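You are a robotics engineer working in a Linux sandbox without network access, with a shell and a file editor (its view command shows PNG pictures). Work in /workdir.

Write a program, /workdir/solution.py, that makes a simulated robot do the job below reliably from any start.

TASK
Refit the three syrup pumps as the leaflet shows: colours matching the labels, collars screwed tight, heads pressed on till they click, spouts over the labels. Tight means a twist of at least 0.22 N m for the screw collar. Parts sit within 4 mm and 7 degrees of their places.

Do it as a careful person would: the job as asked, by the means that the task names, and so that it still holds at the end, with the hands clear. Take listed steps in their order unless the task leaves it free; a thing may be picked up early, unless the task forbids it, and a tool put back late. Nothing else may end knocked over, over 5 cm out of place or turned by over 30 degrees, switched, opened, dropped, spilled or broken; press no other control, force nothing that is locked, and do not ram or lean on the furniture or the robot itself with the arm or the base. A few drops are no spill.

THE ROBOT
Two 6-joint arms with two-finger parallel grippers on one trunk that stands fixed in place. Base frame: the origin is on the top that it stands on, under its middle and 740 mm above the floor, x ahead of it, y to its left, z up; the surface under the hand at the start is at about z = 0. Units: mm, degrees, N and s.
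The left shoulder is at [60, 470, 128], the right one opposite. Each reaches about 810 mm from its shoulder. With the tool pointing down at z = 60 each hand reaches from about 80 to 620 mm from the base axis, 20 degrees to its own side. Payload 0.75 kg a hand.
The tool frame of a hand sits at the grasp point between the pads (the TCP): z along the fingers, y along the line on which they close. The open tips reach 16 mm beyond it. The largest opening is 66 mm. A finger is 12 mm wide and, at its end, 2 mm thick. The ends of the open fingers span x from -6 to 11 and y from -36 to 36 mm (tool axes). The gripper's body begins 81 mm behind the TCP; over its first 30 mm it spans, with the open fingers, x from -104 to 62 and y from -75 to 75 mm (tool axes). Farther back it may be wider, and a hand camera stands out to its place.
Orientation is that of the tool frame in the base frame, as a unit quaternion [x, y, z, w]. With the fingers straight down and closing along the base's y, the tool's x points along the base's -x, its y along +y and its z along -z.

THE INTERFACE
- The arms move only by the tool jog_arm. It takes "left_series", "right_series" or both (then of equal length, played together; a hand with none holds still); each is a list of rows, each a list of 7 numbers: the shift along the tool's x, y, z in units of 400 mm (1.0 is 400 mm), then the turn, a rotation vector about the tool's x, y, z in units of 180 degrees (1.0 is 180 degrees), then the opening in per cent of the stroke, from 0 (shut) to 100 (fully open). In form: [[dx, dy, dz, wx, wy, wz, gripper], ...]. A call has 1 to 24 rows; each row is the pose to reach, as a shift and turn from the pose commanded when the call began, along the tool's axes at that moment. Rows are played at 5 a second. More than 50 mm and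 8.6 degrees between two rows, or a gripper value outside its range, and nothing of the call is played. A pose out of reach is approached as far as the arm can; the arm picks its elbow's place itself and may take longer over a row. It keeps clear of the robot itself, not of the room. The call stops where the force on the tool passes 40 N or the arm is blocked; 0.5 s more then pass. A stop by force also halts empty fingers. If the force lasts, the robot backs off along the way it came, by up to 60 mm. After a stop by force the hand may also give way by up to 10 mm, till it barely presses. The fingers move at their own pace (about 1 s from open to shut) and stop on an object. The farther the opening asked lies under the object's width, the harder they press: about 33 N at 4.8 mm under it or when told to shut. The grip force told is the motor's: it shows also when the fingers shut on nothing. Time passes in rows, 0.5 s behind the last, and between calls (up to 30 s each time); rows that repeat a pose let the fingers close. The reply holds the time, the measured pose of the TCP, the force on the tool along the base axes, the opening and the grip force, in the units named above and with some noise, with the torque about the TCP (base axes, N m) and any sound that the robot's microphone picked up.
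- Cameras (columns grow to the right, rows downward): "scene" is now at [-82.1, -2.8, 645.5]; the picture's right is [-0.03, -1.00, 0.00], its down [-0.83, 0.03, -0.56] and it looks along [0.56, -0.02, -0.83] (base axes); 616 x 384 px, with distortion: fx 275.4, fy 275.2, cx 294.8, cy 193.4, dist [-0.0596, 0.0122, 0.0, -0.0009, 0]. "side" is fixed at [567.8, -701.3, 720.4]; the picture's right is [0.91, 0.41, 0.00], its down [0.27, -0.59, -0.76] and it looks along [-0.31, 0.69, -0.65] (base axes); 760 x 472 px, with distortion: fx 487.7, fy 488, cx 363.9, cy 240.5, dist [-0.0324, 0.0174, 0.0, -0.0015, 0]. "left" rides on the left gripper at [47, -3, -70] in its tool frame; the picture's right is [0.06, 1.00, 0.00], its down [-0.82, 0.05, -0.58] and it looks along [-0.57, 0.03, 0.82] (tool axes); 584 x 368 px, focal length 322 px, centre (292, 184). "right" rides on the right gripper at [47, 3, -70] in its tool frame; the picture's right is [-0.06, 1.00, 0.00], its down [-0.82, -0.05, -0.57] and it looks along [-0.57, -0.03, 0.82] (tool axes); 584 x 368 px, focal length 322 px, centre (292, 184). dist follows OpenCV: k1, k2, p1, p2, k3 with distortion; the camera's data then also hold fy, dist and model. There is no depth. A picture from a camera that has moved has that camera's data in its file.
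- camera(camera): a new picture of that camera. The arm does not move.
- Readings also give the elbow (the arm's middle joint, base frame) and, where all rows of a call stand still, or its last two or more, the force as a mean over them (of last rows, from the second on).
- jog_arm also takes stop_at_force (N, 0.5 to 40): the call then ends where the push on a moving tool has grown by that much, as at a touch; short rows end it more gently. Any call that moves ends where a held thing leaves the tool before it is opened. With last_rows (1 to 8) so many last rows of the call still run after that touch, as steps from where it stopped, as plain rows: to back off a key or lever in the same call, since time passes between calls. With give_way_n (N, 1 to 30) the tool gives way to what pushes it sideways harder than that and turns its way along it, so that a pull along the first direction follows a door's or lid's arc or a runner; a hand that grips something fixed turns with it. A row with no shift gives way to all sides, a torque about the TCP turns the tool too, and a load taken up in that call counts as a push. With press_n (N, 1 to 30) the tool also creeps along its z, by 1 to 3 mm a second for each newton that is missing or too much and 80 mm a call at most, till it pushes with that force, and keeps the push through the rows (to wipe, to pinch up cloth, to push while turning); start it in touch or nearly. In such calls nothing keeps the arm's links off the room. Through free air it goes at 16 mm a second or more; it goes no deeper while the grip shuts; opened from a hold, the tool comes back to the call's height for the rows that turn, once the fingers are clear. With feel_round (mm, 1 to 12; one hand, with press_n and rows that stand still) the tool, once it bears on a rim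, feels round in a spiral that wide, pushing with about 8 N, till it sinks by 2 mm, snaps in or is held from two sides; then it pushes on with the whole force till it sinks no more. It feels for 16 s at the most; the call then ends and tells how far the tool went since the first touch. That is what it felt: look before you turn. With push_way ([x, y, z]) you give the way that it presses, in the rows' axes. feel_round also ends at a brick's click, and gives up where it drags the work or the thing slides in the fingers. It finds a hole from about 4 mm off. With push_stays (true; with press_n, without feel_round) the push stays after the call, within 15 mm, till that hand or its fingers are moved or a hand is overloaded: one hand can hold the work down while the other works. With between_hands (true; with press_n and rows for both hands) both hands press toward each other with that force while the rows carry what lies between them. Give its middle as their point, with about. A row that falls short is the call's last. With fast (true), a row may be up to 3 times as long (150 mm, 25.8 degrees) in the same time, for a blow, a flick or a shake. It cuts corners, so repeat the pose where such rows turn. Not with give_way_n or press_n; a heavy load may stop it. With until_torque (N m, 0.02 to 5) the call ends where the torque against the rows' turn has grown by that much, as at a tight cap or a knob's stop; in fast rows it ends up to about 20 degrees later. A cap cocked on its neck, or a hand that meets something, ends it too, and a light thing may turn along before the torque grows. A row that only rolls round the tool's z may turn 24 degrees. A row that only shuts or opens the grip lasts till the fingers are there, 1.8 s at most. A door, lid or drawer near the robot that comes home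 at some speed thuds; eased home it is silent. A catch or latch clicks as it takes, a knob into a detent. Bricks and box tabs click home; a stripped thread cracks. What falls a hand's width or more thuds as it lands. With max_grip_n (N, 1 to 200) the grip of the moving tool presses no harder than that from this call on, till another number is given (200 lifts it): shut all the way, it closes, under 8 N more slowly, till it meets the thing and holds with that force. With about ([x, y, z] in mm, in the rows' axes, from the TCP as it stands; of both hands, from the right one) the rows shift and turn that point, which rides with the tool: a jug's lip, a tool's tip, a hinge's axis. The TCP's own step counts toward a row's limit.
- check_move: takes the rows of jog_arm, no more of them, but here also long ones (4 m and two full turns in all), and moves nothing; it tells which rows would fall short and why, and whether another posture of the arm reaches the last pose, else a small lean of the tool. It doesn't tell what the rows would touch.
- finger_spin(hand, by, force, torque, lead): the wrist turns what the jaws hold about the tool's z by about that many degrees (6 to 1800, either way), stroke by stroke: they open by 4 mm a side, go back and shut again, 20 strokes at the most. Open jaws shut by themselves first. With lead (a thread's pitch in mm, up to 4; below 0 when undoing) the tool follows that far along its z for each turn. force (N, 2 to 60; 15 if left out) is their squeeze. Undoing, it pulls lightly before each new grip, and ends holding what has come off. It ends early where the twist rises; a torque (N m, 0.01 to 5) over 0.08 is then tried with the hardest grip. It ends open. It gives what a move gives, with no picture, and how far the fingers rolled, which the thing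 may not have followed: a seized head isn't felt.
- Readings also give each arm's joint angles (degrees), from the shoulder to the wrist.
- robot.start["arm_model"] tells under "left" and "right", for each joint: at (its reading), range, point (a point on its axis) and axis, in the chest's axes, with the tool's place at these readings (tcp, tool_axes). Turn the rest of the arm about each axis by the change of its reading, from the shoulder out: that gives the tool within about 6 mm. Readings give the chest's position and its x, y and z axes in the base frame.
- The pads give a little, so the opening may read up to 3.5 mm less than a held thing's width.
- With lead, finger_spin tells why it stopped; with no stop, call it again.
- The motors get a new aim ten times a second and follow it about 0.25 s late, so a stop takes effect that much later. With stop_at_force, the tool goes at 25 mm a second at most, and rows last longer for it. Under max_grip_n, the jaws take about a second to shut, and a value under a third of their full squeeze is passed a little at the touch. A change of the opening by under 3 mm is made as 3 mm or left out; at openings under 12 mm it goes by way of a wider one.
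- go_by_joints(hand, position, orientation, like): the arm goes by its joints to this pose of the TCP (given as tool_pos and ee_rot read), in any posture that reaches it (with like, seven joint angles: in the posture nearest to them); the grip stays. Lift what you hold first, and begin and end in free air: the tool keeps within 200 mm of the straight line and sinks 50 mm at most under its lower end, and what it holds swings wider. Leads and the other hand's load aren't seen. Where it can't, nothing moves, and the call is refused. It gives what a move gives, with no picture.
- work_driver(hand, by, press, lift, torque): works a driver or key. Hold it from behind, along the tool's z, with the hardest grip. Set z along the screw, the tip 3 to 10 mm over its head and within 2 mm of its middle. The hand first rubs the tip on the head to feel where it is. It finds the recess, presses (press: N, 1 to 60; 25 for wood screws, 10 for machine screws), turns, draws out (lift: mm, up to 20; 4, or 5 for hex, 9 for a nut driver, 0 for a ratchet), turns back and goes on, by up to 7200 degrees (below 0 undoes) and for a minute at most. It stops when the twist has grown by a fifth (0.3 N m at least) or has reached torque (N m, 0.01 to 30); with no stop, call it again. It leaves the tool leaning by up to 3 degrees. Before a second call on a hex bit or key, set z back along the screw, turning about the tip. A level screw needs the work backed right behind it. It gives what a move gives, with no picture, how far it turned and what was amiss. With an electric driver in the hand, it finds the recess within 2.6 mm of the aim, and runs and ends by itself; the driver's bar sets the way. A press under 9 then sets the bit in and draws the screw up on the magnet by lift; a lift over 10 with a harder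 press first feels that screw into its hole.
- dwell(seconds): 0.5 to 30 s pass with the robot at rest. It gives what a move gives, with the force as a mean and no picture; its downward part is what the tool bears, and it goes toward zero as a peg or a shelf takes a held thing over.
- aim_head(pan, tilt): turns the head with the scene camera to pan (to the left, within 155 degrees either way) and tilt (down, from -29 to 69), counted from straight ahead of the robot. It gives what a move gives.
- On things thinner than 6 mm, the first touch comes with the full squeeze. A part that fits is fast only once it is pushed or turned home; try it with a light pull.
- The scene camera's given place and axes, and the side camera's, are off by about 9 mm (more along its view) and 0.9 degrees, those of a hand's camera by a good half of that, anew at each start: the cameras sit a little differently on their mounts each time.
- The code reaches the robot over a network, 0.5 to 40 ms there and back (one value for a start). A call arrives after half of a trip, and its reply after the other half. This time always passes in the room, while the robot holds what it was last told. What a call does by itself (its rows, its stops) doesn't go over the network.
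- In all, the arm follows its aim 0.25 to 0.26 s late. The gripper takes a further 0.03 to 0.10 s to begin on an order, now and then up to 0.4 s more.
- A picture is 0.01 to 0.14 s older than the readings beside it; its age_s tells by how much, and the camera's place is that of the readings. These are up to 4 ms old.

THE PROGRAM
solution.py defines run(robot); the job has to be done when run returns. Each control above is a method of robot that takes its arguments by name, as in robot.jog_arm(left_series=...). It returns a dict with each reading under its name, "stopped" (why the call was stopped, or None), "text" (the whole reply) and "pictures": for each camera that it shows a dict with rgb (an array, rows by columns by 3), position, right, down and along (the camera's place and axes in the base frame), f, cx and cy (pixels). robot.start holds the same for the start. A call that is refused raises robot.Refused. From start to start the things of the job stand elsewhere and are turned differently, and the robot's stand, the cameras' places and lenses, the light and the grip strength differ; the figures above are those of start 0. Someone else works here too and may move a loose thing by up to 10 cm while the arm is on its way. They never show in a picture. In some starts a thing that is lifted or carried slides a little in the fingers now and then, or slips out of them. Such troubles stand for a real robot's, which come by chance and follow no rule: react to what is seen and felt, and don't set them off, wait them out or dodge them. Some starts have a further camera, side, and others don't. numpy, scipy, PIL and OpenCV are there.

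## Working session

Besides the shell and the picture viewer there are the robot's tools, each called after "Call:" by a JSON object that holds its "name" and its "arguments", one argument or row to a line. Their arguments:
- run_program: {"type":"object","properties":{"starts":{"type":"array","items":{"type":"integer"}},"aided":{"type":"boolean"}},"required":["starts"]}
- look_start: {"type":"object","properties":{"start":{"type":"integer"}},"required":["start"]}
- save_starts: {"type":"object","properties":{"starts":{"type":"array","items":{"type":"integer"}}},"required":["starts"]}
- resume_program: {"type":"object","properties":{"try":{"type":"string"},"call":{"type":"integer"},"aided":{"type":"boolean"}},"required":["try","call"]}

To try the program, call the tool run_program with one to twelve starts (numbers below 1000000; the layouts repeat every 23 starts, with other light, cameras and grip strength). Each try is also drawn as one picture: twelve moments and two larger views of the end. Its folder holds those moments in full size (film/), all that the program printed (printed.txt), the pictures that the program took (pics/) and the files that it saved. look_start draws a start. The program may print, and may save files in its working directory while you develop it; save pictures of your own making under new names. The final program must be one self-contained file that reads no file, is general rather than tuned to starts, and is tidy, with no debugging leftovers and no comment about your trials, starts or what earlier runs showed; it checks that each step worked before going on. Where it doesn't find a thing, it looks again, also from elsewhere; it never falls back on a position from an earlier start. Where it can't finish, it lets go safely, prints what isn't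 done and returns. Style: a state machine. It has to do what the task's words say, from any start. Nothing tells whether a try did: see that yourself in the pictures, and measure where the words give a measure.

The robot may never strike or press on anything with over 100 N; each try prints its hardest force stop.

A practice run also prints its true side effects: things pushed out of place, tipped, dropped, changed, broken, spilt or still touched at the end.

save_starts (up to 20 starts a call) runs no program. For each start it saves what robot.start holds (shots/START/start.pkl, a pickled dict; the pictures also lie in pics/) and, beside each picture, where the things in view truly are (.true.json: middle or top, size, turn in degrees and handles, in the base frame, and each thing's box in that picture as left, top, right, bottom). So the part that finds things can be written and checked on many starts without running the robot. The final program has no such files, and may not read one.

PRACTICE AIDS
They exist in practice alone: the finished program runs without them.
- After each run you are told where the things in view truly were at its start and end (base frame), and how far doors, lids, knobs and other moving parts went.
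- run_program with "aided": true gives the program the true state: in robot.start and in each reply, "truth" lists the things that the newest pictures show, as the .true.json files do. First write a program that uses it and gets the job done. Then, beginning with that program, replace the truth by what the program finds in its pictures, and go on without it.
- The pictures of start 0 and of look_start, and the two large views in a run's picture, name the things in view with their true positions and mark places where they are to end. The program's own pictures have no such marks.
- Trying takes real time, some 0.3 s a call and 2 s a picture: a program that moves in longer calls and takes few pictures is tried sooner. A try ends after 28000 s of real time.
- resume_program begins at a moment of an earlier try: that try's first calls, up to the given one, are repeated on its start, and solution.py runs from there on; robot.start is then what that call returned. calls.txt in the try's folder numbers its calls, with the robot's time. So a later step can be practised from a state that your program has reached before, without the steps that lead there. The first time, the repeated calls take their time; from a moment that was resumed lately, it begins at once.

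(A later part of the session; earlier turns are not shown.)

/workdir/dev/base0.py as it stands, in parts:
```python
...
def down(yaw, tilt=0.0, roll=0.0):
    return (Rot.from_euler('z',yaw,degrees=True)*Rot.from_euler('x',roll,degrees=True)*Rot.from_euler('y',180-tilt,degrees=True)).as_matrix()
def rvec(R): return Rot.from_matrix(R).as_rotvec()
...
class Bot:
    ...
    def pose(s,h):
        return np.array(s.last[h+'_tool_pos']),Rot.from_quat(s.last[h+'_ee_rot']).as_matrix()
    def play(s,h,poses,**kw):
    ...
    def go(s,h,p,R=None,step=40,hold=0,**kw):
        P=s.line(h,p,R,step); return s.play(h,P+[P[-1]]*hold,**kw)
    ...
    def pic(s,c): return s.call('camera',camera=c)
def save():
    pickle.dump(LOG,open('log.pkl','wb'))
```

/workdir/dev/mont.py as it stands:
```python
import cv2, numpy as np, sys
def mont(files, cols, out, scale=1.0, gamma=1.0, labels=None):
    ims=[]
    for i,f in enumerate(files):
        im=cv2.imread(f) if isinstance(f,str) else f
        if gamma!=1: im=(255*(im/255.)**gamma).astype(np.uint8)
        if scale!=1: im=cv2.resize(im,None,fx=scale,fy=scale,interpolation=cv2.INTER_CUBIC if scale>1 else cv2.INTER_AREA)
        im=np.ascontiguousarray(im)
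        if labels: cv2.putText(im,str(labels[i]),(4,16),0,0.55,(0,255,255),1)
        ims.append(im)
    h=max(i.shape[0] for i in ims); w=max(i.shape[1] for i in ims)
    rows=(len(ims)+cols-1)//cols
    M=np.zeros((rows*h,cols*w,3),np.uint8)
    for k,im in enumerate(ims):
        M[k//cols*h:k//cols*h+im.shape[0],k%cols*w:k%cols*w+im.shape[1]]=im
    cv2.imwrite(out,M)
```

```bash
cd /workdir; d=$(ls -d runs/* | tail -1); echo $d; head -75 $d/printed.txt
```

```text
runs/005_start0
[ 4.9  12.5  -8.8   1.89  0.76  2.77]
dwell [ 4.8  12.7  -8.9   1.89  0.76  2.77]
dwell [ 4.6  12.7  -8.8   1.9   0.76  2.71]
dwell [ 4.5  12.8  -8.7   1.74  0.72  2.71]
dwell [ 4.4  12.8  -8.6   1.74  0.72  2.71]
0 1 [ 4.4 12.9 -8.6] [1.74 0.72 2.71] [0.6, -2.9, -0.2] [68.5, 30.3, 0.0, 49.3, 0.1, 102.4, 11.2]
0 2 [ 4.2 12.7 -8.4] [1.74 0.72 2.61] [0.1, -1.0, 0.7] [68.5, 30.3, 0.0, 49.3, 0.1, 102.4, 11.1]
0 3 [ 4.2 12.7 -8.2] [1.79 0.82 2.51] [-0.2, 0.9, -0.2] [68.5, 30.3, 0.0, 49.3, 0.1, 102.4, 11.0]
0 4 [ 4.2 12.8 -8. ] [1.74 0.72 2.36] [-0.5, 2.5, -1.0] [68.5, 30.3, 0.0, 49.2, 0.1, 102.5, 10.9]
0 5 [ 4.1 12.9 -6.6] [1.64 0.77 2.26] [-1.3, 1.1, -0.7] [68.5, 30.3, 0.0, 49.0, 0.1, 102.6, 10.8]
0 6 [ 4.2 12.7 -6.1] [1.58 0.68 2.2 ] [-1.1, 1.4, -0.8] [68.5, 30.3, 0.0, 48.9, 0.1, 102.6, 10.7]
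0 7 [ 5.  12.4 -5.3] [1.42 0.63 2.1 ] [-0.8, 2.1, -1.1] [68.5, 30.3, 0.0, 48.7, 0.1, 102.6, 10.6]
0 8 [ 6.8 13.2 -3.8] [1.27 0.59 2.2 ] [-0.7, 1.9, -1.6] [68.3, 30.3, 0.0, 48.4, 0.1, 102.8, 10.4]
0 7 [ 6.9 13.1 -3.7] [1.27 0.59 2.2 ] [-0.5, -0.7, 0.5] [68.2, 30.3, 0.0, 48.4, 0.1, 102.8, 10.4]
0 6 [ 7.  13.  -3.7] [1.27 0.59 2.2 ] [0.0, -0.6, 0.5] [68.2, 30.3, 0.0, 48.4, 0.1, 102.8, 10.4]
0 5 [ 7.  12.9 -3.7] [1.11 0.55 2.2 ] [1.3, -1.8, -0.3] [68.2, 30.3, 0.0, 48.4, 0.1, 102.7, 10.4]
0 4 [ 7.1 12.7 -3.7] [1.11 0.55 2.2 ] [0.5, -1.8, 0.6] [68.2, 30.3, 0.0, 48.4, 0.1, 102.7, 10.4]
0 3 [ 7.  12.5 -4.1] [1.11 0.55 2.2 ] [0.5, -1.5, 0.9] [68.2, 30.3, 0.0, 48.4, 0.1, 102.6, 10.4]
0 2 [ 6.9 12.6 -4.6] [1.11 0.55 2.26] [0.8, -1.7, 1.0] [68.3, 30.3, 0.0, 48.5, 0.1, 102.6, 10.5]
0 1 [ 6.9 12.8 -5. ] [1.27 0.59 2.36] [1.7, -3.0, 1.3] [68.3, 30.3, 0.0, 48.6, 0.1, 102.6, 10.6]
0 0 [ 6.8 12.8 -5.1] [1.27 0.59 2.36] [0.8, -2.5, 0.9] [68.3, 30.3, 0.0, 48.6, 0.1, 102.5, 10.6]
0 -1 [ 4.3 12.6 -8.5] [1.64 0.77 2.36] [2.1, -4.2, 1.6] [68.6, 30.3, 0.0, 49.3, 0.1, 102.3, 10.8]
0 -2 [ 3.9 12.5 -8.5] [1.64 0.77 2.36] [1.5, -3.7, 0.8] [68.6, 30.3, 0.0, 49.3, 0.1, 102.3, 10.9]
0 -3 [ 2.3 11.9 -8.3] [1.64 0.77 2.36] [2.1, -3.6, 1.9] [68.8, 30.2, 0.0, 49.4, 0.1, 102.3, 11.1]
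0 -4 [ 0.9 11.8 -8.8] [1.74 0.72 2.36] [1.7, -3.8, 1.0] [68.9, 30.2, 0.0, 49.5, 0.1, 102.3, 11.2]
0 -5 [  0.7  12.5 -10. ] [1.89 0.76 2.36] [1.2, -2.7, 1.5] [69.0, 30.1, 0.0, 50.0, 0.1, 102.0, 11.2]
0 -6 [ -0.9  12.  -10.2] [1.89 0.76 2.36] [0.7, -3.3, 0.6] [69.1, 30.0, 0.0, 50.1, 0.1, 101.9, 11.4]
0 -7 [ -1.2  12.  -10.1] [1.89 0.76 2.36] [1.5, -3.9, 1.6] [69.2, 30.0, 0.0, 50.1, 0.1, 101.9, 11.4]
0 -8 [ -2.5  11.9 -10.3] [1.89 0.76 2.36] [1.7, -3.6, 1.2] [69.3, 29.9, 0.0, 50.3, 0.1, 101.9, 11.6]
0 -7 [ -2.6  11.9 -10.3] [1.89 0.76 2.36] [1.3, -2.5, 0.4] [69.3, 29.9, 0.0, 50.3, 0.1, 101.9, 11.6]
0 -6 [ -2.9  12.4 -10.1] [1.95 0.86 2.26] [0.4, 0.8, -0.8] [69.3, 29.9, 0.0, 50.3, 0.1, 102.0, 11.6]
0 -5 [-2.9 12.4 -9.9] [1.95 0.86 2.26] [0.2, -1.9, 0.7] [69.3, 29.9, 0.0, 50.3, 0.1, 102.0, 11.6]
0 -4 [-2.9 12.4 -9.8] [1.95 0.86 2.26] [-0.3, -0.4, 0.9] [69.3, 29.9, 0.0, 50.3, 0.1, 102.0, 11.6]
0 -3 [-2.7 12.1 -8.8] [1.89 0.76 2.36] [-0.8, 1.3, -0.2] [69.3, 29.8, 0.0, 50.1, 0.1, 102.1, 11.6]
0 -2 [-2.6 12.1 -8.6] [1.89 0.76 2.2 ] [-0.1, -1.5, 0.6] [69.3, 29.8, 0.0, 50.1, 0.1, 102.1, 11.5]
0 -1 [-2.5 12.1 -8.4] [1.89 0.76 2.1 ] [-0.2, 0.7, 0.1] [69.3, 29.8, 0.0, 50.1, 0.1, 102.1, 11.4]
0 0 [-1.6 12.7 -8.4] [1.89 0.76 2.1 ] [-2.0, 1.3, -0.4] [69.2, 29.8, 0.0, 50.1, 0.1, 102.1, 11.3]
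1 1 [-1.4 12.7 -8.2] [1.89 0.76 2.1 ] [0.5, 0.0, -0.2] [69.2, 29.8, 0.0, 50.1, 0.1, 102.1, 11.2]
1 2 [-0.7 12.9 -8.4] [1.74 0.72 2.1 ] [1.3, -3.9, 1.1] [69.1, 29.8, 0.0, 50.2, 0.1, 102.0, 11.2]
1 3 [-0.6 13.  -8.4] [1.74 0.72 2.1 ] [1.3, -4.2, 0.9] [69.1, 29.8, 0.0, 50.2, 0.1, 102.0, 11.2]
1 4 [-1.  14.  -9.6] [1.89 0.76 2.1 ] [1.5, -4.6, 1.7] [69.1, 29.5, 0.0, 51.0, 0.1, 101.7, 11.1]
1 5 [-1.2 15.2 -9.6] [1.89 0.76 2.1 ] [0.7, -4.7, 1.6] [69.0, 29.1, 0.0, 51.5, 0.1, 101.4, 11.1]
1 6 [-1.5 16.  -9.4] [1.74 0.72 2.1 ] [0.7, -3.8, 1.4] [69.0, 28.8, 0.0, 52.0, 0.1, 101.2, 11.1]
1 7 [-1.5 16.7 -9.4] [1.74 0.72 2.1 ] [1.6, -4.4, 0.5] [69.0, 28.6, 0.0, 52.3, 0.1, 101.1, 11.1]
1 8 [-1.4 17.3 -8.9] [1.74 0.72 2.1 ] [2.0, -3.6, 1.4] [69.0, 28.5, 0.0, 52.5, 0.1, 101.0, 11.1]
1 7 [-1.4 17.3 -8.9] [1.74 0.72 2.1 ] [1.6, -3.5, 0.4] [69.0, 28.4, 0.0, 52.5, 0.1, 101.0, 11.1]
1 6 [-1.2 17.6 -8.7] [1.74 0.72 2.1 ] [-1.0, 1.1, -0.9] [69.0, 28.4, 0.0, 52.5, 0.1, 101.1, 11.0]
1 5 [-1.2 17.6 -8.5] [1.74 0.72 2.1 ] [-0.4, 0.9, -1.0] [69.0, 28.4, 0.0, 52.5, 0.1, 101.1, 11.0]
1 4 [-1.1 17.  -4.2] [1.42 0.63 2.1 ] [-0.8, 2.4, -1.7] [68.9, 28.4, 0.0, 51.6, 0.1, 101.6, 11.0]
1 3 [-0.7 16.6 -2.9] [1.17 0.65 2.1 ] [-1.3, 3.8, -0.3] [68.9, 28.4, 0.0, 51.3, 0.1, 101.6, 11.0]
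1 2 [-0.6 16.5 -2.1] [1.17 0.65 2.1 ] [-1.2, 4.0, -1.1] [68.9, 28.4, 0.0, 51.2, 0.1, 101.7, 11.0]
1 1 [-0.5 15.8 -1.8] [1.11 0.55 2.1 ] [-0.7, 3.4, -1.5] [68.9, 28.6, 0.0, 50.8, 0.1, 101.8, 11.0]
1 0 [ 0.  15.  -1.5] [1.11 0.55 2.1 ] [-0.8, 3.8, -0.8] [68.9, 28.9, 0.0, 50.3, 0.1, 102.0, 11.0]
1 -1 [ 0.5 13.6 -2.7] [1.11 0.55 2.1 ] [-1.7, 3.7, -0.7] [68.9, 29.3, 0.0, 49.9, 0.1, 102.1, 11.0]
1 -2 [ 0.9 12.8 -1.6] [1.11 0.55 2.1 ] [-1.9, 2.6, -1.6] [68.9, 29.6, 0.0, 49.2, 0.1, 102.5, 11.0]
1 -3 [ 1.3 11.8 -1.8] [0.95 0.51 2.1 ] [-1.5, 3.7, -1.2] [68.9, 29.9, 0.0, 48.7, 0.1, 102.6, 11.0]
1 -4 [ 1.5 11.3 -1.7] [0.95 0.51 2.1 ] [-1.1, 3.0, -1.8] [68.9, 30.0, 0.0, 48.5, 0.1, 102.7, 11.0]
1 -5 [ 1.9 10.  -1.6] [1.11 0.55 2.1 ] [-1.2, 3.6, -1.1] [68.9, 30.4, 0.0, 47.7, 0.1, 103.0, 11.0]
1 -6 [ 2.4  8.8 -1.7] [1.11 0.55 2.1 ] [0.2, 4.4, -2.1] [68.9, 30.8, 0.0, 47.0, 0.1, 103.3, 11.0]
1 -7 [ 2.9  7.7 -2. ] [1.11 0.55 2.1 ] [-1.8, 3.4, -2.0] [68.9, 31.3, 0.0, 46.4, 0.1, 103.6, 11.0]
1 -8 [ 2.9  7.2 -1.8] [1.11 0.55 2.2 ] [-1.0, 3.6, -1.8] [68.9, 31.5, 0.0, 45.9, 0.1, 103.9, 11.1]
1 -7 [ 2.9  7.  -1.8] [1.11 0.55 2.2 ] [0.7, 0.0, -0.4] [68.9, 31.5, 0.0, 45.9, 0.1, 103.8, 11.1]
1 -6 [ 3.1  6.8 -2.7] [0.96 0.51 2.2 ] [1.8, -0.7, 0.8] [68.9, 31.5, 0.0, 46.1, 0.1, 103.6, 11.1]
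1 -5 [ 3.   6.9 -4. ] [1.11 0.55 2.2 ] [0.3, -1.3, 1.5] [68.9, 31.5, 0.0, 46.4, 0.1, 103.5, 11.1]
1 -4 [ 3.   7.  -4.3] [1.27 0.59 2.2 ] [0.5, -3.3, 1.2] [68.9, 31.5, 0.0, 46.5, 0.1, 103.5, 11.1]
1 -3 [ 2.6  7.5 -7.2] [1.58 0.68 2.2 ] [0.7, -2.7, 1.6] [68.9, 31.5, 0.0, 47.1, 0.1, 103.2, 11.1]
1 -2 [ 2.5  7.9 -8.6] [1.74 0.72 2.2 ] [1.6, -4.1, 0.6] [68.9, 31.4, 0.0, 47.4, 0.1, 103.1, 11.1]
1 -1 [  2.    9.3 -10.3] [1.89 0.76 2.2 ] [1.1, -4.9, 0.9] [68.9, 31.1, 0.0, 48.3, 0.1, 102.6, 11.1]
1 0 [ 1.9  9.9 -9.7] [1.89 0.76 2.2 ] [1.1, -3.7, 1.3] [68.9, 30.9, 0.0, 48.6, 0.1, 102.6, 11.1]
2 1 [ 1.9 10.  -9.6] [1.89 0.76 2.2 ] [0.6, -3.7, 0.7] [68.9, 30.8, 0.0, 48.6, 0.1, 102.6, 11.1]
2 2 [ 1.3 10.5 -9.5] [1.95 0.86 2.2 ] [-0.1, -2.1, -0.2] [68.9, 30.8, 0.0, 48.6, 0.1, 102.8, 11.1]
2 3 [ 1.3 10.5 -9.3] [1.95 0.86 2.2 ] [0.4, -2.0, 0.0] [68.9, 30.8, 0.0, 48.6, 0.1, 102.8, 11.1]
2 4 [ 1.2 11.2 -9.1] [2.11 0.9  2.2 ] [1.2, -1.3, -0.1] [68.9, 30.8, 0.0, 48.6, 0.1, 103.0, 11.1]
2 5 [ 1.2 11.9 -7.8] [2.27 0.94 2.2 ] [0.3, -0.3, -0.6] [68.9, 30.8, 0.0, 48.4, 0.1, 103.3, 11.1]
2 6 [ 1.  12.4 -7.5] [2.42 0.98 2.2 ] [-0.1, -0.3, -1.4] [68.9, 30.8, 0.0, 48.3, 0.1, 103.5, 11.1]
```

```bash
cd /workdir/dev; python3 -c "
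import pickle,numpy as np
np.set_printoptions(precision=4,suppress=True,linewidth=160)
L=pickle.load(open('../runs/005_start0/log.pkl','rb'))
for n,kw,r,C in L[1:3]:
    print(np.array(kw['left_series'])); print(r['text'][:900]); print(C['left'][0])
"

```

```text
[[  0.0248  -0.0866   0.0163   0.       0.       0.0417 100.    ]
 [  0.0496  -0.1733   0.0326   0.       0.       0.0833 100.    ]
 [  0.0743  -0.2599   0.0489   0.       0.       0.125  100.    ]
 [  0.0991  -0.3465   0.0652   0.       0.       0.1667 100.    ]
 [  0.1239  -0.4331   0.0816   0.       0.       0.2083 100.    ]
 [  0.1487  -0.5197   0.0979   0.       0.       0.25   100.    ]
 [  0.1735  -0.6064   0.1142   0.       0.       0.2917 100.    ]
 [  0.1983  -0.693    0.1305   0.       0.       0.3333 100.    ]]
time: 2.5
left_tool_pos: [239.5, 13.5, 278.3]
left_ee_rot: [0.479, 0.878, 0.006, -0.007]
left_wrist_force: [-0.4, 0.9, 0.6]
left_torque: [-0.01, -0.06, 0.02]
left_finger_gap: 65.9
left_grip_force: 0.1
left_joint angles: [68.5, 42.3, 0.0, 13.5, 0.1, 125.3, 11.2]
left_elbow: [150.0, 241.0, 309.9]
left hand out of reach, approached as far as the arm can: row 8 (row 8: joint 5 at its end (1 is at the shoulder); short by 13.0 mm and 3.0 degrees)
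right_tool_pos: [300.4, -470.4, 324.3]
right_ee_rot: [0.001, 1.0, -0.001, -0.008]
right_wrist_force: [1.0, -0.6, 0.4]
right_torque: [0.03, 0.03, 0.01]
right_finger_gap: 65.9
right_grip_force: 0.0
right_joint angles: [0.0, -19.0, 0.0, 91.0, -0.1, 109.0, 0.0]
right_elbow: [18.1, -470.0, 430.9]
left joints allow a turn about the tool's z of: [180.0, -160.0]
chest position: [0.0, 0.0, 128.0]
chest axes: [[1.0, 0.0, 0.0], [0.0, 1.0, 0.0], [0.0, 0.0, 1.0]]

[235.   0. 280.]
[[  0.      0.      0.075   0.      0.      0.    100.   ]
 [  0.      0.      0.15   -0.     -0.      0.    100.   ]]
time: 3.5
left_tool_pos: [239.9, 12.5, 211.2]
left_ee_rot: [0.479, 0.878, 0.011, -0.014]
left_wrist_force: [0.7, -4.2, 0.3]
left_torque: [-0.01, 0.01, -0.01]
left_finger_gap: 65.9
left_grip_force: 0.0
left_joint angles: [68.5, 30.6, 0.0, 48.9, 0.1, 102.6, 11.2]
left_elbow: [135.0, 280.0, 355.9]
right_tool_pos: [300.4, -470.3, 324.3]
right_ee_rot: [0.001, 1.0, -0.001, -0.008]
right_wrist_force: [0.6, -0.7, 0.2]
right_torque: [0.0, 0.04, -0.01]
right_finger_gap: 65.9
right_grip_force: 0.1
right_joint angles: [0.0, -19.0, 0.0, 91.0, -0.1, 109.0, 0.0]
right_elbow: [18.1, -470.0, 430.9]
left joints allow a turn about the tool's z of: [180.0, -160.0]
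chest position: [0.0, 0.0, 128.0]
chest axes: [[1.0, 0.0, 0.0], [0.0, 1.0, 0.0], [0.0, 0.0, 1.0]]
head pan, tilt: [-2.0, 56.2]
[235.   0. 220.]
```

```bash
cd /workdir; cat >> dev/base0.py <<'E'
SH={'left':np.array([60,470,128.]),'right':np.array([60,-470,128.])}
SG={'left':np.array([-1,1,1,-1,1,-1.]),'right':np.ones(6)}
LIM=np.radians([[-175,175],[-104,70],[13,178],[-175,175],[-105,126],[-175,175]])
def Rz(a): c,s=np.cos(a),np.sin(a); return np.array([[c,-s,0],[s,c,0],[0,0,1]])
def Ry(a): c,s=np.cos(a),np.sin(a); return np.array([[c,0,s],[0,1,0],[-s,0,c]])
def fk(h,q,full=False):
    q=q*SG[h]
    R1=Rz(q[0]); R2=R1@Ry(q[1]); e=SH[h]+R2@[59.55,0,300]; R3=R2@Ry(q[2]); w=e+R3@[0,0,300.]
    R4=R3@Rz(q[3]); R5=R4@Ry(q[4]); R=R5@Rz(q[5]); p=w+R@[0,0,199.8]
    if full: return p,R,np.array([SH[h],SH[h],e,w,w,w]),np.array([R1[:,2],R1[:,1],R2[:,1],R3[:,2],R4[:,1],R5[:,2]])*SG[h][:,None]
    return p,R
def ik(h,p,R):
    w=np.array(p)-R[:,2]*199.8-SH[h]; a=np.arctan2(w[1],w[0]); r=np.hypot(w[0],w[1]); d=np.hypot(r,w[2])
    L=np.hypot(59.55,300); o=np.arctan2(59.55,300); c=(d*d-L*L-9e4)/(600*L)
    if c>1: return None
    b=np.arccos(c); q2=np.arctan2(r,w[2])-np.arctan2(300*np.sin(b),L+300*np.cos(b))-o; q3=b+o
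    M=(Rz(a)@Ry(q2+q3)).T@R
    q=np.array([a,q2,q3,np.arctan2(M[1,2],M[0,2]),np.arccos(np.clip(M[2,2],-1,1)),np.arctan2(M[2,1],-M[2,0])])*SG[h]
    return q
def ok(h,p,R,m=3):
    q=ik(h,p,R); return q is not None and (q>LIM[:,0]+np.radians(m)).all() and (q<LIM[:,1]-np.radians(m)).all()
def gojoint(b,h,p,R):
    q0=ik(h,*b.C[h]); q1=ik(h,p,R); n=1
    while True:
        P=[fk(h,q0+(q1-q0)*k/n) for k in range(n+1)]
        if all(np.linalg.norm(P[k][0]-P[k+1][0])<40 and np.linalg.norm(rvec(P[k][1].T@P[k+1][1]))<np.radians(8) for k in range(n)): break
        n+=1
    r=b.play(h,P[1:]+P[-1:])
    if 'out of reach' in r['text']: print([l for l in r['text'].split('\n') if 'reach' in l]); b.C[h]=b.pose(h)
    return r
E
cat dev/base0.py > solution.py; cat >> solution.py <<'E'
def run(robot):
    b=Bot(robot); rng=np.random.default_rng(1)
    for h in b.g: b.C[h]=b.pose(h)
    try:
        for h,sg in (('right',-1),('left',1)):
            b.go(h,[300,sg*400,300],down(0))
        for h,sg in (('left',1),('right',-1)):
            for g in (100,75,50,25,0,100):
                b.g[h]=g; b.go(h,b.C[h][0],hold=5); b.pic(h)
            n=0
            while n<50:
                tgt=np.array([235+rng.uniform(-20,20),sg*rng.uniform(-60,90),105])
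                yaw=-sg*rng.uniform(-50,170); R=down(yaw,rng.uniform(-20,35),rng.uniform(-15,15))
                ax=R@np.array([-0.45,0,0.89]); p=tgt-ax*rng.uniform(170,260)-R@[47,0,-70]
                if not ok(h,p,R,8) or p[2]<175 or p[0]>340 or p[0]<150 or (p+R@[62,0,-81])[2]<190 or p[0]-200*R[0,2]<130 or p[0]-200*R[0,2]>380: continue
                q0=ik(h,*b.C[h]); q1=ik(h,p,R)
                if min(fk(h,q0+(q1-q0)*k/10)[0][2] for k in range(11))<165: continue
                gojoint(b,h,p,R); b.pic(h); n+=1
                print(h,p,np.degrees(q1),np.degrees(ik(h,*b.pose(h))-q1))
            gojoint(b,h,[300,sg*400,300],down(0))
    finally: save()
E
```

```text
(no output)
```

Call:
{"name": "run_program", "arguments": {
  "starts": [0,1,3]
}}

```text
start 0: the program ran to its end; ended at 320 s after 232 calls; force stops 0; side effects: none; picture: runs/006_start0/film.png
truly, at the start (base frame, mm): pump barrel middle [393.0, 357.0, 66.0], turned -59.0 degrees; pump spring middle [133.0, 227.0, 33.0], turned -97.0 degrees; orange plunger middle [66.0, 175.0, 31.0], turned -97.0 degrees; pump barrel middle [424.0, 305.0, 66.0], turned -59.0 degrees; pump spring middle [126.0, 167.0, 33.0], turned -97.0 degrees; green plunger middle [59.0, 115.0, 31.0], turned -97.0 degrees; pump barrel middle [454.0, 253.0, 66.0], turned -59.0 degrees; pump spring middle [119.0, 108.0, 33.0], turned -97.0 degrees; pink plunger middle [73.0, 234.0, 31.0], turned -97.0 degrees; screw collar middle [218.0, -183.0, 18.0], turned 90.0 degrees; orange pump head middle [386.0, -273.0, 12.0], turned -115.0 degrees; screw collar middle [187.0, -302.0, 18.0], turned 107.0 degrees; green pump head middle [351.0, -123.0, 12.0], turned -85.0 degrees; screw collar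 middle [199.0, -422.0, 18.0], turned 125.0 degrees; pink pump head middle [287.0, -328.0, 12.0], turned -61.0 degrees; drying stand middle [424.0, 305.0, 50.0], turned -59.0 degrees
truly, at the end (base frame, mm): pump barrel middle [393.0, 357.0, 66.0], turned -59.0 degrees; pump spring middle [133.0, 227.0, 33.0], turned -97.0 degrees; orange plunger middle [66.0, 175.0, 31.0], turned -97.0 degrees; pump barrel middle [424.0, 305.0, 66.0], turned -59.0 degrees; pump spring middle [126.0, 167.0, 33.0], turned -97.0 degrees; green plunger middle [59.0, 115.0, 31.0], turned -97.0 degrees; pump barrel middle [454.0, 253.0, 66.0], turned -59.0 degrees; pump spring middle [119.0, 108.0, 33.0], turned -97.0 degrees; pink plunger middle [73.0, 234.0, 31.0], turned -97.0 degrees; screw collar middle [218.0, -183.0, 18.0], turned 90.0 degrees; orange pump head middle [386.0, -273.0, 12.0], turned -115.0 degrees; screw collar middle [187.0, -302.0, 18.0], turned 107.0 degrees; green pump head middle [351.0, -123.0, 12.0], turned -85.0 degrees; screw collar middle [199.0, -422.0, 18.0], turned 125.0 degrees; pink pump head middle [287.0, -328.0, 12.0], turned -61.0 degrees; drying stand middle [424.0, 305.0, 50.0], turned -59.0 degrees
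9.34  -4.83 101.16  -2.46  64.28 -19.35] [ 0.52  1.06  0.06 -0.88  0.15  0.82]
right [195.19 -62.37 257.61] [65.66  3.89 81.72 13.16 80.3  88.1 ] [ 0.59  0.1   0.76 -0.96  0.04 -0.1 ]
right [309.81 -82.61 234.89] [  57.29   28.73   47.7    -0.27  111.36 -104.02] [ 0.51  0.45  0.09 -0.67  0.26  0.24]
right [313.09 -64.99 179.34] [  47.77   19.59   76.35   25.5    80.35 -110.92] [ 0.25  1.45 -0.2  -0.75  0.14  0.35]
right [181.75 -92.18 207.75] [74.46  5.21 87.6  -4.63 84.2  51.3 ] [-0.12  1.64 -0.46 -0.65  0.25 -0.33]
right [177.4  -36.93 238.88] [ 74.27   7.85  79.2    1.29  78.72 102.04] [ 0.1   0.22  0.72 -0.75  0.55 -0.22]
right [281.5  -78.91 183.48] [ 49.58  17.46  78.67  25.25  85.53 -71.23] [ 0.39  0.36  0.21 -0.92  0.11  0.6 ]
right [186.1  -86.66 200.62] [ 76.9    2.27  93.64 -10.73  74.93  12.05] [ 0.09  1.16  0.2  -0.62  0.05  0.05]
right [ 192.92 -123.01  260.88] [61.36 -3.21 89.06 14.42 86.43 54.71] [ 0.53  1.04  0.75 -0.97 -0.06 -0.36]
right [193.66   2.46 208.32] [ 76.04  19.58  67.79  -4.56  82.7  112.49] [-0.07 -0.1   1.54 -0.56 -0.34 -0.33]
right [169.81 -49.96 198.95] [78.98  7.35 87.34 -8.21 74.72 75.7 ] [-0.09  1.36  0.11 -0.95  0.3   0.74]
right [220.42 -65.74 200.32] [66.6  10.11 82.69  3.89 80.36 14.44] [ 0.17 -0.04  1.   -0.74 -0.16  0.42]
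right [ 248.11 -112.81  176.78] [ 54.2   -7.26 114.34  22.84  46.64 -58.43] [ 0.43  1.16 -0.51 -1.16  0.49  0.89]
right [250.21 -34.03 212.94] [ 58.21  18.29  70.64  19.96  85.22 -27.37] [-0.19 -0.05  1.19 -0.8  -0.4  -0.39]
right [200.72 -61.72 200.35] [ 71.24   8.6   84.78  -0.57  78.38 117.71] [ 0.01  1.24  0.16 -0.78 -0.08 -0.27]
right [217.4  -93.65 193.8 ] [60.79  8.34 87.03 13.47 83.58 32.89] [ 0.44  1.21 -0.07 -1.05 -0.09  0.42]
right [162.66  20.49 254.28] [ 80.9   35.74  31.52  -7.42 112.49  82.31] [ 0.08  0.5   0.42 -0.5   0.19 -0.65]
right [260.69 -55.79 215.44] [ 58.4   25.04  58.43  13.66 102.4  -12.73] [ 0.34  1.41  0.16 -0.97 -0.06  0.7 ]
right [286.36 -63.39 216.16] [ 61.1   19.82  65.26  -0.48  92.42 -90.47] [-0.1   1.37  0.21 -0.71  0.02  0.6 ]
right [ 312.07 -120.71  237.33] [ 51.21  21.37  59.46   6.76 107.97 -78.19] [ 0.38  0.19  0.42 -0.94 -0.12 -0.5 ]
right [227.85 -58.41 190.  ] [ 73.29  19.24  72.06 -12.27  92.32 -10.39] [ 0.13  1.42  0.   -0.7   0.19 -0.29]
right [187.47 -15.64 206.73] [78.19 20.93 65.84 -9.14 90.74  4.92] [-0.13  0.18  0.94 -0.7   0.05 -0.62]
right [232.9  -65.84 207.9 ] [ 70.29  28.57  54.7   -8.25 112.61 -26.04] [ 0.38  0.42  0.38 -0.65  0.11  0.12]

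start 1: the program ran to its end; ended at 315 s after 232 calls; force stops 0; side effects: none; picture: runs/006_start1/film.png
truly, at the start (base frame, mm): pump barrel middle [408.0, 223.0, 66.0], turned -71.0 degrees; pump spring middle [289.0, 372.0, 33.0], turned -91.0 degrees; orange plunger middle [228.0, 313.0, 31.0], turned -91.0 degrees; pump barrel middle [428.0, 166.0, 66.0], turned -71.0 degrees; pump spring middle [288.0, 312.0, 33.0], turned -91.0 degrees; green plunger middle [227.0, 253.0, 31.0], turned -91.0 degrees; pump barrel middle [447.0, 109.0, 66.0], turned -71.0 degrees; pump spring middle [287.0, 252.0, 33.0], turned -91.0 degrees; pink plunger middle [229.0, 373.0, 31.0], turned -91.0 degrees; screw collar middle [199.0, -225.0, 18.0], turned 81.0 degrees; orange pump head middle [417.0, -317.0, 12.0], turned -91.0 degrees; screw collar middle [80.0, -196.0, 18.0], turned 122.0 degrees; green pump head middle [356.0, -83.0, 12.0], turned -72.0 degrees; screw collar middle [90.0, -320.0, 18.0], turned 103.0 degrees; pink pump head middle [336.0, -252.0, 12.0], turned -44.0 degrees; drying stand middle [428.0, 166.0, 50.0], turned -71.0 degrees
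truly, at the end (base frame, mm): pump barrel middle [408.0, 223.0, 66.0], turned -71.0 degrees; pump spring middle [289.0, 372.0, 33.0], turned -91.0 degrees; orange plunger middle [228.0, 313.0, 31.0], turned -91.0 degrees; pump barrel middle [428.0, 166.0, 66.0], turned -71.0 degrees; pump spring middle [288.0, 312.0, 33.0], turned -91.0 degrees; green plunger middle [227.0, 253.0, 31.0], turned -91.0 degrees; pump barrel middle [447.0, 109.0, 66.0], turned -71.0 degrees; pump spring middle [287.0, 252.0, 33.0], turned -91.0 degrees; pink plunger middle [229.0, 373.0, 31.0], turned -91.0 degrees; screw collar middle [199.0, -225.0, 18.0], turned 81.0 degrees; orange pump head middle [417.0, -317.0, 12.0], turned -91.0 degrees; screw collar middle [80.0, -196.0, 18.0], turned 122.0 degrees; green pump head middle [356.0, -83.0, 12.0], turned -72.0 degrees; screw collar middle [90.0, -320.0, 18.0], turned 103.0 degrees; pink pump head middle [336.0, -252.0, 12.0], turned -44.0 degrees; peg board middle [258.0, 312.0, 13.0], turned -91.0 degrees
5] [ 69.34  -4.83 101.16  -2.46  64.28 -19.35] [ 0.29  0.48  0.07 -0.25 -0.16  0.33]
right [195.19 -62.37 257.61] [65.66  3.89 81.72 13.16 80.3  88.1 ] [ 0.34 -0.47  0.57 -0.25 -0.16 -0.76]
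right [309.81 -82.61 234.89] [  57.29   28.73   47.7    -0.27  111.36 -104.02] [ 0.26 -0.24  0.07  0.24  0.08  0.61]
right [313.09 -64.99 179.34] [  47.77   19.59   76.35   25.5    80.35 -110.92] [-0.13  0.8  -0.12  0.21  0.21  0.02]
right [181.75 -92.18 207.75] [74.46  5.21 87.6  -4.63 84.2  51.3 ] [-0.32  0.26  0.41 -0.01 -0.48 -0.33]
right [177.4  -36.93 238.88] [ 74.27   7.85  79.2    1.29  78.72 102.04] [-0.04 -0.9   1.2  -0.21 -0.28 -0.27]
right [281.5  -78.91 183.48] [ 49.58  17.46  78.67  25.25  85.53 -71.23] [ 0.15 -0.57  0.17 -0.01  0.06  0.33]
right [186.1  -86.66 200.62] [ 76.9    2.27  93.64 -10.73  74.93  12.05] [-0.33  0.36  0.22  0.04 -0.14 -0.36]
right [ 192.92 -123.01  260.88] [61.36 -3.21 89.06 14.42 86.43 54.71] [ 0.18  0.29  0.95 -0.18 -0.48 -0.49]
right [193.66   2.46 208.32] [ 76.04  19.58  67.79  -4.56  82.7  112.49] [ 0.07 -0.93  1.07 -0.08 -0.1  -0.14]
right [169.81 -49.96 198.95] [78.98  7.35 87.34 -8.21 74.72 75.7 ] [ 0.04  0.79 -0.59 -0.39  0.27  0.55]
right [220.42 -65.74 200.32] [66.6  10.11 82.69  3.89 80.36 14.44] [ 0.32 -0.78  0.72 -0.09 -0.15  0.22]
right [ 248.11 -112.81  176.78] [ 54.2   -7.26 114.34  22.84  46.64 -58.43] [0.2  0.16 0.08 0.18 0.28 0.18]
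right [250.21 -34.03 212.94] [ 58.21  18.29  70.64  19.96  85.22 -27.37] [-0.61 -0.47  0.46  0.08  0.01 -0.56]
right [200.72 -61.72 200.35] [ 71.24   8.6   84.78  -0.57  78.38 117.71] [-0.4   0.59 -0.13 -0.1   0.01 -0.49]
right [217.4  -93.65 193.8 ] [60.79  8.34 87.03 13.47 83.58 32.89] [ 0.18  0.5  -0.05 -0.1  -0.02  0.11]
right [162.66  20.49 254.28] [ 80.9   35.74  31.52  -7.42 112.49  82.31] [ 0.09 -1.05  1.55 -0.3  -0.52 -0.43]
right [260.69 -55.79 215.44] [ 58.4   25.04  58.43  13.66 102.4  -12.73] [ 0.03  0.62  0.33 -0.22 -0.19  0.23]
right [286.36 -63.39 216.16] [ 61.1   19.82  65.26  -0.48  92.42 -90.47] [-0.46  0.83 -0.02  0.19  0.08  0.53]
right [ 312.07 -120.71  237.33] [ 51.21  21.37  59.46   6.76 107.97 -78.19] [-0.29 -0.37  0.72  0.12 -0.49 -0.78]
right [227.85 -58.41 190.  ] [ 73.29  19.24  72.06 -12.27  92.32 -10.39] [-0.18  1.06 -0.48  0.08  0.07 -0.6 ]
right [187.47 -15.64 206.73] [78.19 20.93 65.84 -9.14 90.74  4.92] [-0.29 -0.24  0.06 -0.38  0.3  -0.58]
right [232.9  -65.84 207.9 ] [ 70.29  28.57  54.7   -8.25 112.61 -26.04] [ 0.02 -0.33  0.54 -0.01 -0.45  0.35]

start 3: the program ran to its end; ended at 322 s after 232 calls; force stops 0; side effects: none; picture: runs/006_start3/film.png
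truly, at the start (base frame, mm): pump barrel middle [445.0, 274.0, 66.0], turned -93.0 degrees; pump spring middle [295.0, 334.0, 33.0], turned -97.0 degrees; orange plunger middle [228.0, 282.0, 31.0], turned -97.0 degrees; pump barrel middle [442.0, 214.0, 66.0], turned -93.0 degrees; pump spring middle [287.0, 275.0, 33.0], turned -97.0 degrees; green plunger middle [220.0, 223.0, 31.0], turned -97.0 degrees; pump barrel middle [439.0, 154.0, 66.0], turned -93.0 degrees; pump spring middle [279.0, 215.0, 33.0], turned -97.0 degrees; pink plunger middle [235.0, 342.0, 31.0], turned -97.0 degrees; screw collar middle [93.0, -93.0, 18.0], turned 113.0 degrees; orange pump head middle [303.0, -400.0, 12.0], turned -121.0 degrees; screw collar middle [214.0, -266.0, 18.0], turned 91.0 degrees; green pump head middle [355.0, -230.0, 12.0], turned -84.0 degrees; screw collar middle [178.0, -359.0, 18.0], turned 80.0 degrees; pink pump head middle [289.0, -286.0, 12.0], turned -79.0 degrees; syrup station middle [235.0, 0.0, 59.0], turned -90.0 degrees
truly, at the end (base frame, mm): pump barrel middle [445.0, 274.0, 66.0], turned -93.0 degrees; pump spring middle [295.0, 334.0, 33.0], turned -97.0 degrees; orange plunger middle [228.0, 282.0, 31.0], turned -97.0 degrees; pump barrel middle [442.0, 214.0, 66.0], turned -93.0 degrees; pump spring middle [287.0, 275.0, 33.0], turned -97.0 degrees; green plunger middle [220.0, 223.0, 31.0], turned -97.0 degrees; pump barrel middle [439.0, 154.0, 66.0], turned -93.0 degrees; pump spring middle [279.0, 215.0, 33.0], turned -97.0 degrees; pink plunger middle [235.0, 342.0, 31.0], turned -97.0 degrees; screw collar middle [93.0, -93.0, 18.0], turned 113.0 degrees; orange pump head middle [303.0, -400.0, 12.0], turned -121.0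 degrees; screw collar middle [214.0, -266.0, 18.0], turned 91.0 degrees; green pump head middle [355.0, -230.0, 12.0], turned -84.0 degrees; screw collar middle [178.0, -359.0, 18.0], turned 80.0 degrees; pink pump head middle [289.0, -286.0, 12.0], turned -79.0 degrees; peg board middle [257.0, 279.0, 13.0], turned -97.0 degrees
9.34  -4.83 101.16  -2.46  64.28 -19.35] [ 0.43  0.5  -0.08 -0.33  0.12  0.32]
right [195.19 -62.37 257.61] [65.66  3.89 81.72 13.16 80.3  88.1 ] [ 0.5  -0.48  0.56 -0.64  0.06 -0.2 ]
right [309.81 -82.61 234.89] [  57.29   28.73   47.7    -0.27  111.36 -104.02] [ 0.38 -0.28  0.21 -0.04  0.01  0.3 ]
right [313.09 -64.99 179.34] [  47.77   19.59   76.35   25.5    80.35 -110.92] [ 0.03  0.98 -0.5  -0.08  0.27 -0.32]
right [181.75 -92.18 207.75] [74.46  5.21 87.6  -4.63 84.2  51.3 ] [-0.18  0.5  -0.02 -0.37 -0.32 -0.18]
right [177.4  -36.93 238.88] [ 74.27   7.85  79.2    1.29  78.72 102.04] [ 0.13 -0.78  0.99 -0.85 -0.09  0.06]
right [281.5  -78.91 183.48] [ 49.58  17.46  78.67  25.25  85.53 -71.23] [ 0.15 -0.59  0.42 -0.23 -0.17  0.1 ]
right [186.1  -86.66 200.62] [ 76.9    2.27  93.64 -10.73  74.93  12.05] [-0.08  0.32  0.34 -0.49 -0.36 -0.23]
right [ 192.92 -123.01  260.88] [61.36 -3.21 89.06 14.42 86.43 54.71] [ 0.32  0.28  0.76 -0.47 -0.08 -0.38]
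right [193.66   2.46 208.32] [ 76.04  19.58  67.79  -4.56  82.7  112.49] [-0.02 -0.67  1.01 -0.41 -0.29 -0.2 ]
right [169.81 -49.96 198.95] [78.98  7.35 87.34 -8.21 74.72 75.7 ] [-0.14  0.61  0.02 -0.54  0.03  0.45]
right [220.42 -65.74 200.32] [66.6  10.11 82.69  3.89 80.36 14.44] [ 0.41 -0.75  0.98 -0.52 -0.39  0.4 ]
right [ 248.11 -112.81  176.78] [ 54.2   -7.26 114.34  22.84  46.64 -58.43] [ 0.24  0.19 -0.05 -0.33  0.04  0.12]
right [250.21 -34.03 212.94] [ 58.21  18.29  70.64  19.96  85.22 -27.37] [-0.31 -0.92  1.24 -0.31 -0.48 -0.72]
right [200.72 -61.72 200.35] [ 71.24   8.6   84.78  -0.57  78.38 117.71] [-0.1   0.58 -0.06 -0.49 -0.13 -0.29]
right [217.4  -93.65 193.8 ] [60.79  8.34 87.03 13.47 83.58 32.89] [ 0.24  0.38  0.17 -0.43 -0.48  0.4 ]
right [162.66  20.49 254.28] [ 80.9   35.74  31.52  -7.42 112.49  82.31] [ 0.22 -1.14  2.17 -0.52 -1.06 -0.2 ]
right [260.69 -55.79 215.44] [ 58.4   25.04  58.43  13.66 102.4  -12.73] [ 0.2   1.06 -0.47 -0.61  0.08  0.32]
right [286.36 -63.39 216.16] [ 61.1   19.82  65.26  -0.48  92.42 -90.47] [-0.34  0.71 -0.09 -0.08 -0.04  0.28]
right [ 312.07 -120.71  237.33] [ 51.21  21.37  59.46   6.76 107.97 -78.19] [ 0.11 -0.67  0.93 -0.19 -0.51 -0.75]
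right [227.85 -58.41 190.  ] [ 73.29  19.24  72.06 -12.27  92.32 -10.39] [-0.02  0.73 -0.04 -0.42 -0.18 -0.08]
right [187.47 -15.64 206.73] [78.19 20.93 65.84 -9.14 90.74  4.92] [-0.04 -0.4   0.73 -0.56 -0.01 -0.27]
right [232.9  -65.84 207.9 ] [ 70.29  28.57  54.7   -8.25 112.61 -26.04] [ 0.4  -0.43  0.48 -0.62 -0.01  0.36]
```

```bash
cd /workdir/dev; python3 -c "
from mont import *
import pickle
L=pickle.load(open('../runs/006_start1/log.pkl','rb'))
P=[r['pictures'][kw['camera']]['rgb'][:,:,::-1] for n,kw,r,C in L if n=='camera']
mont(P[:5]+P[6:10],3,'m1.png',gamma=0.6)
"
```

```text
(no output)
```

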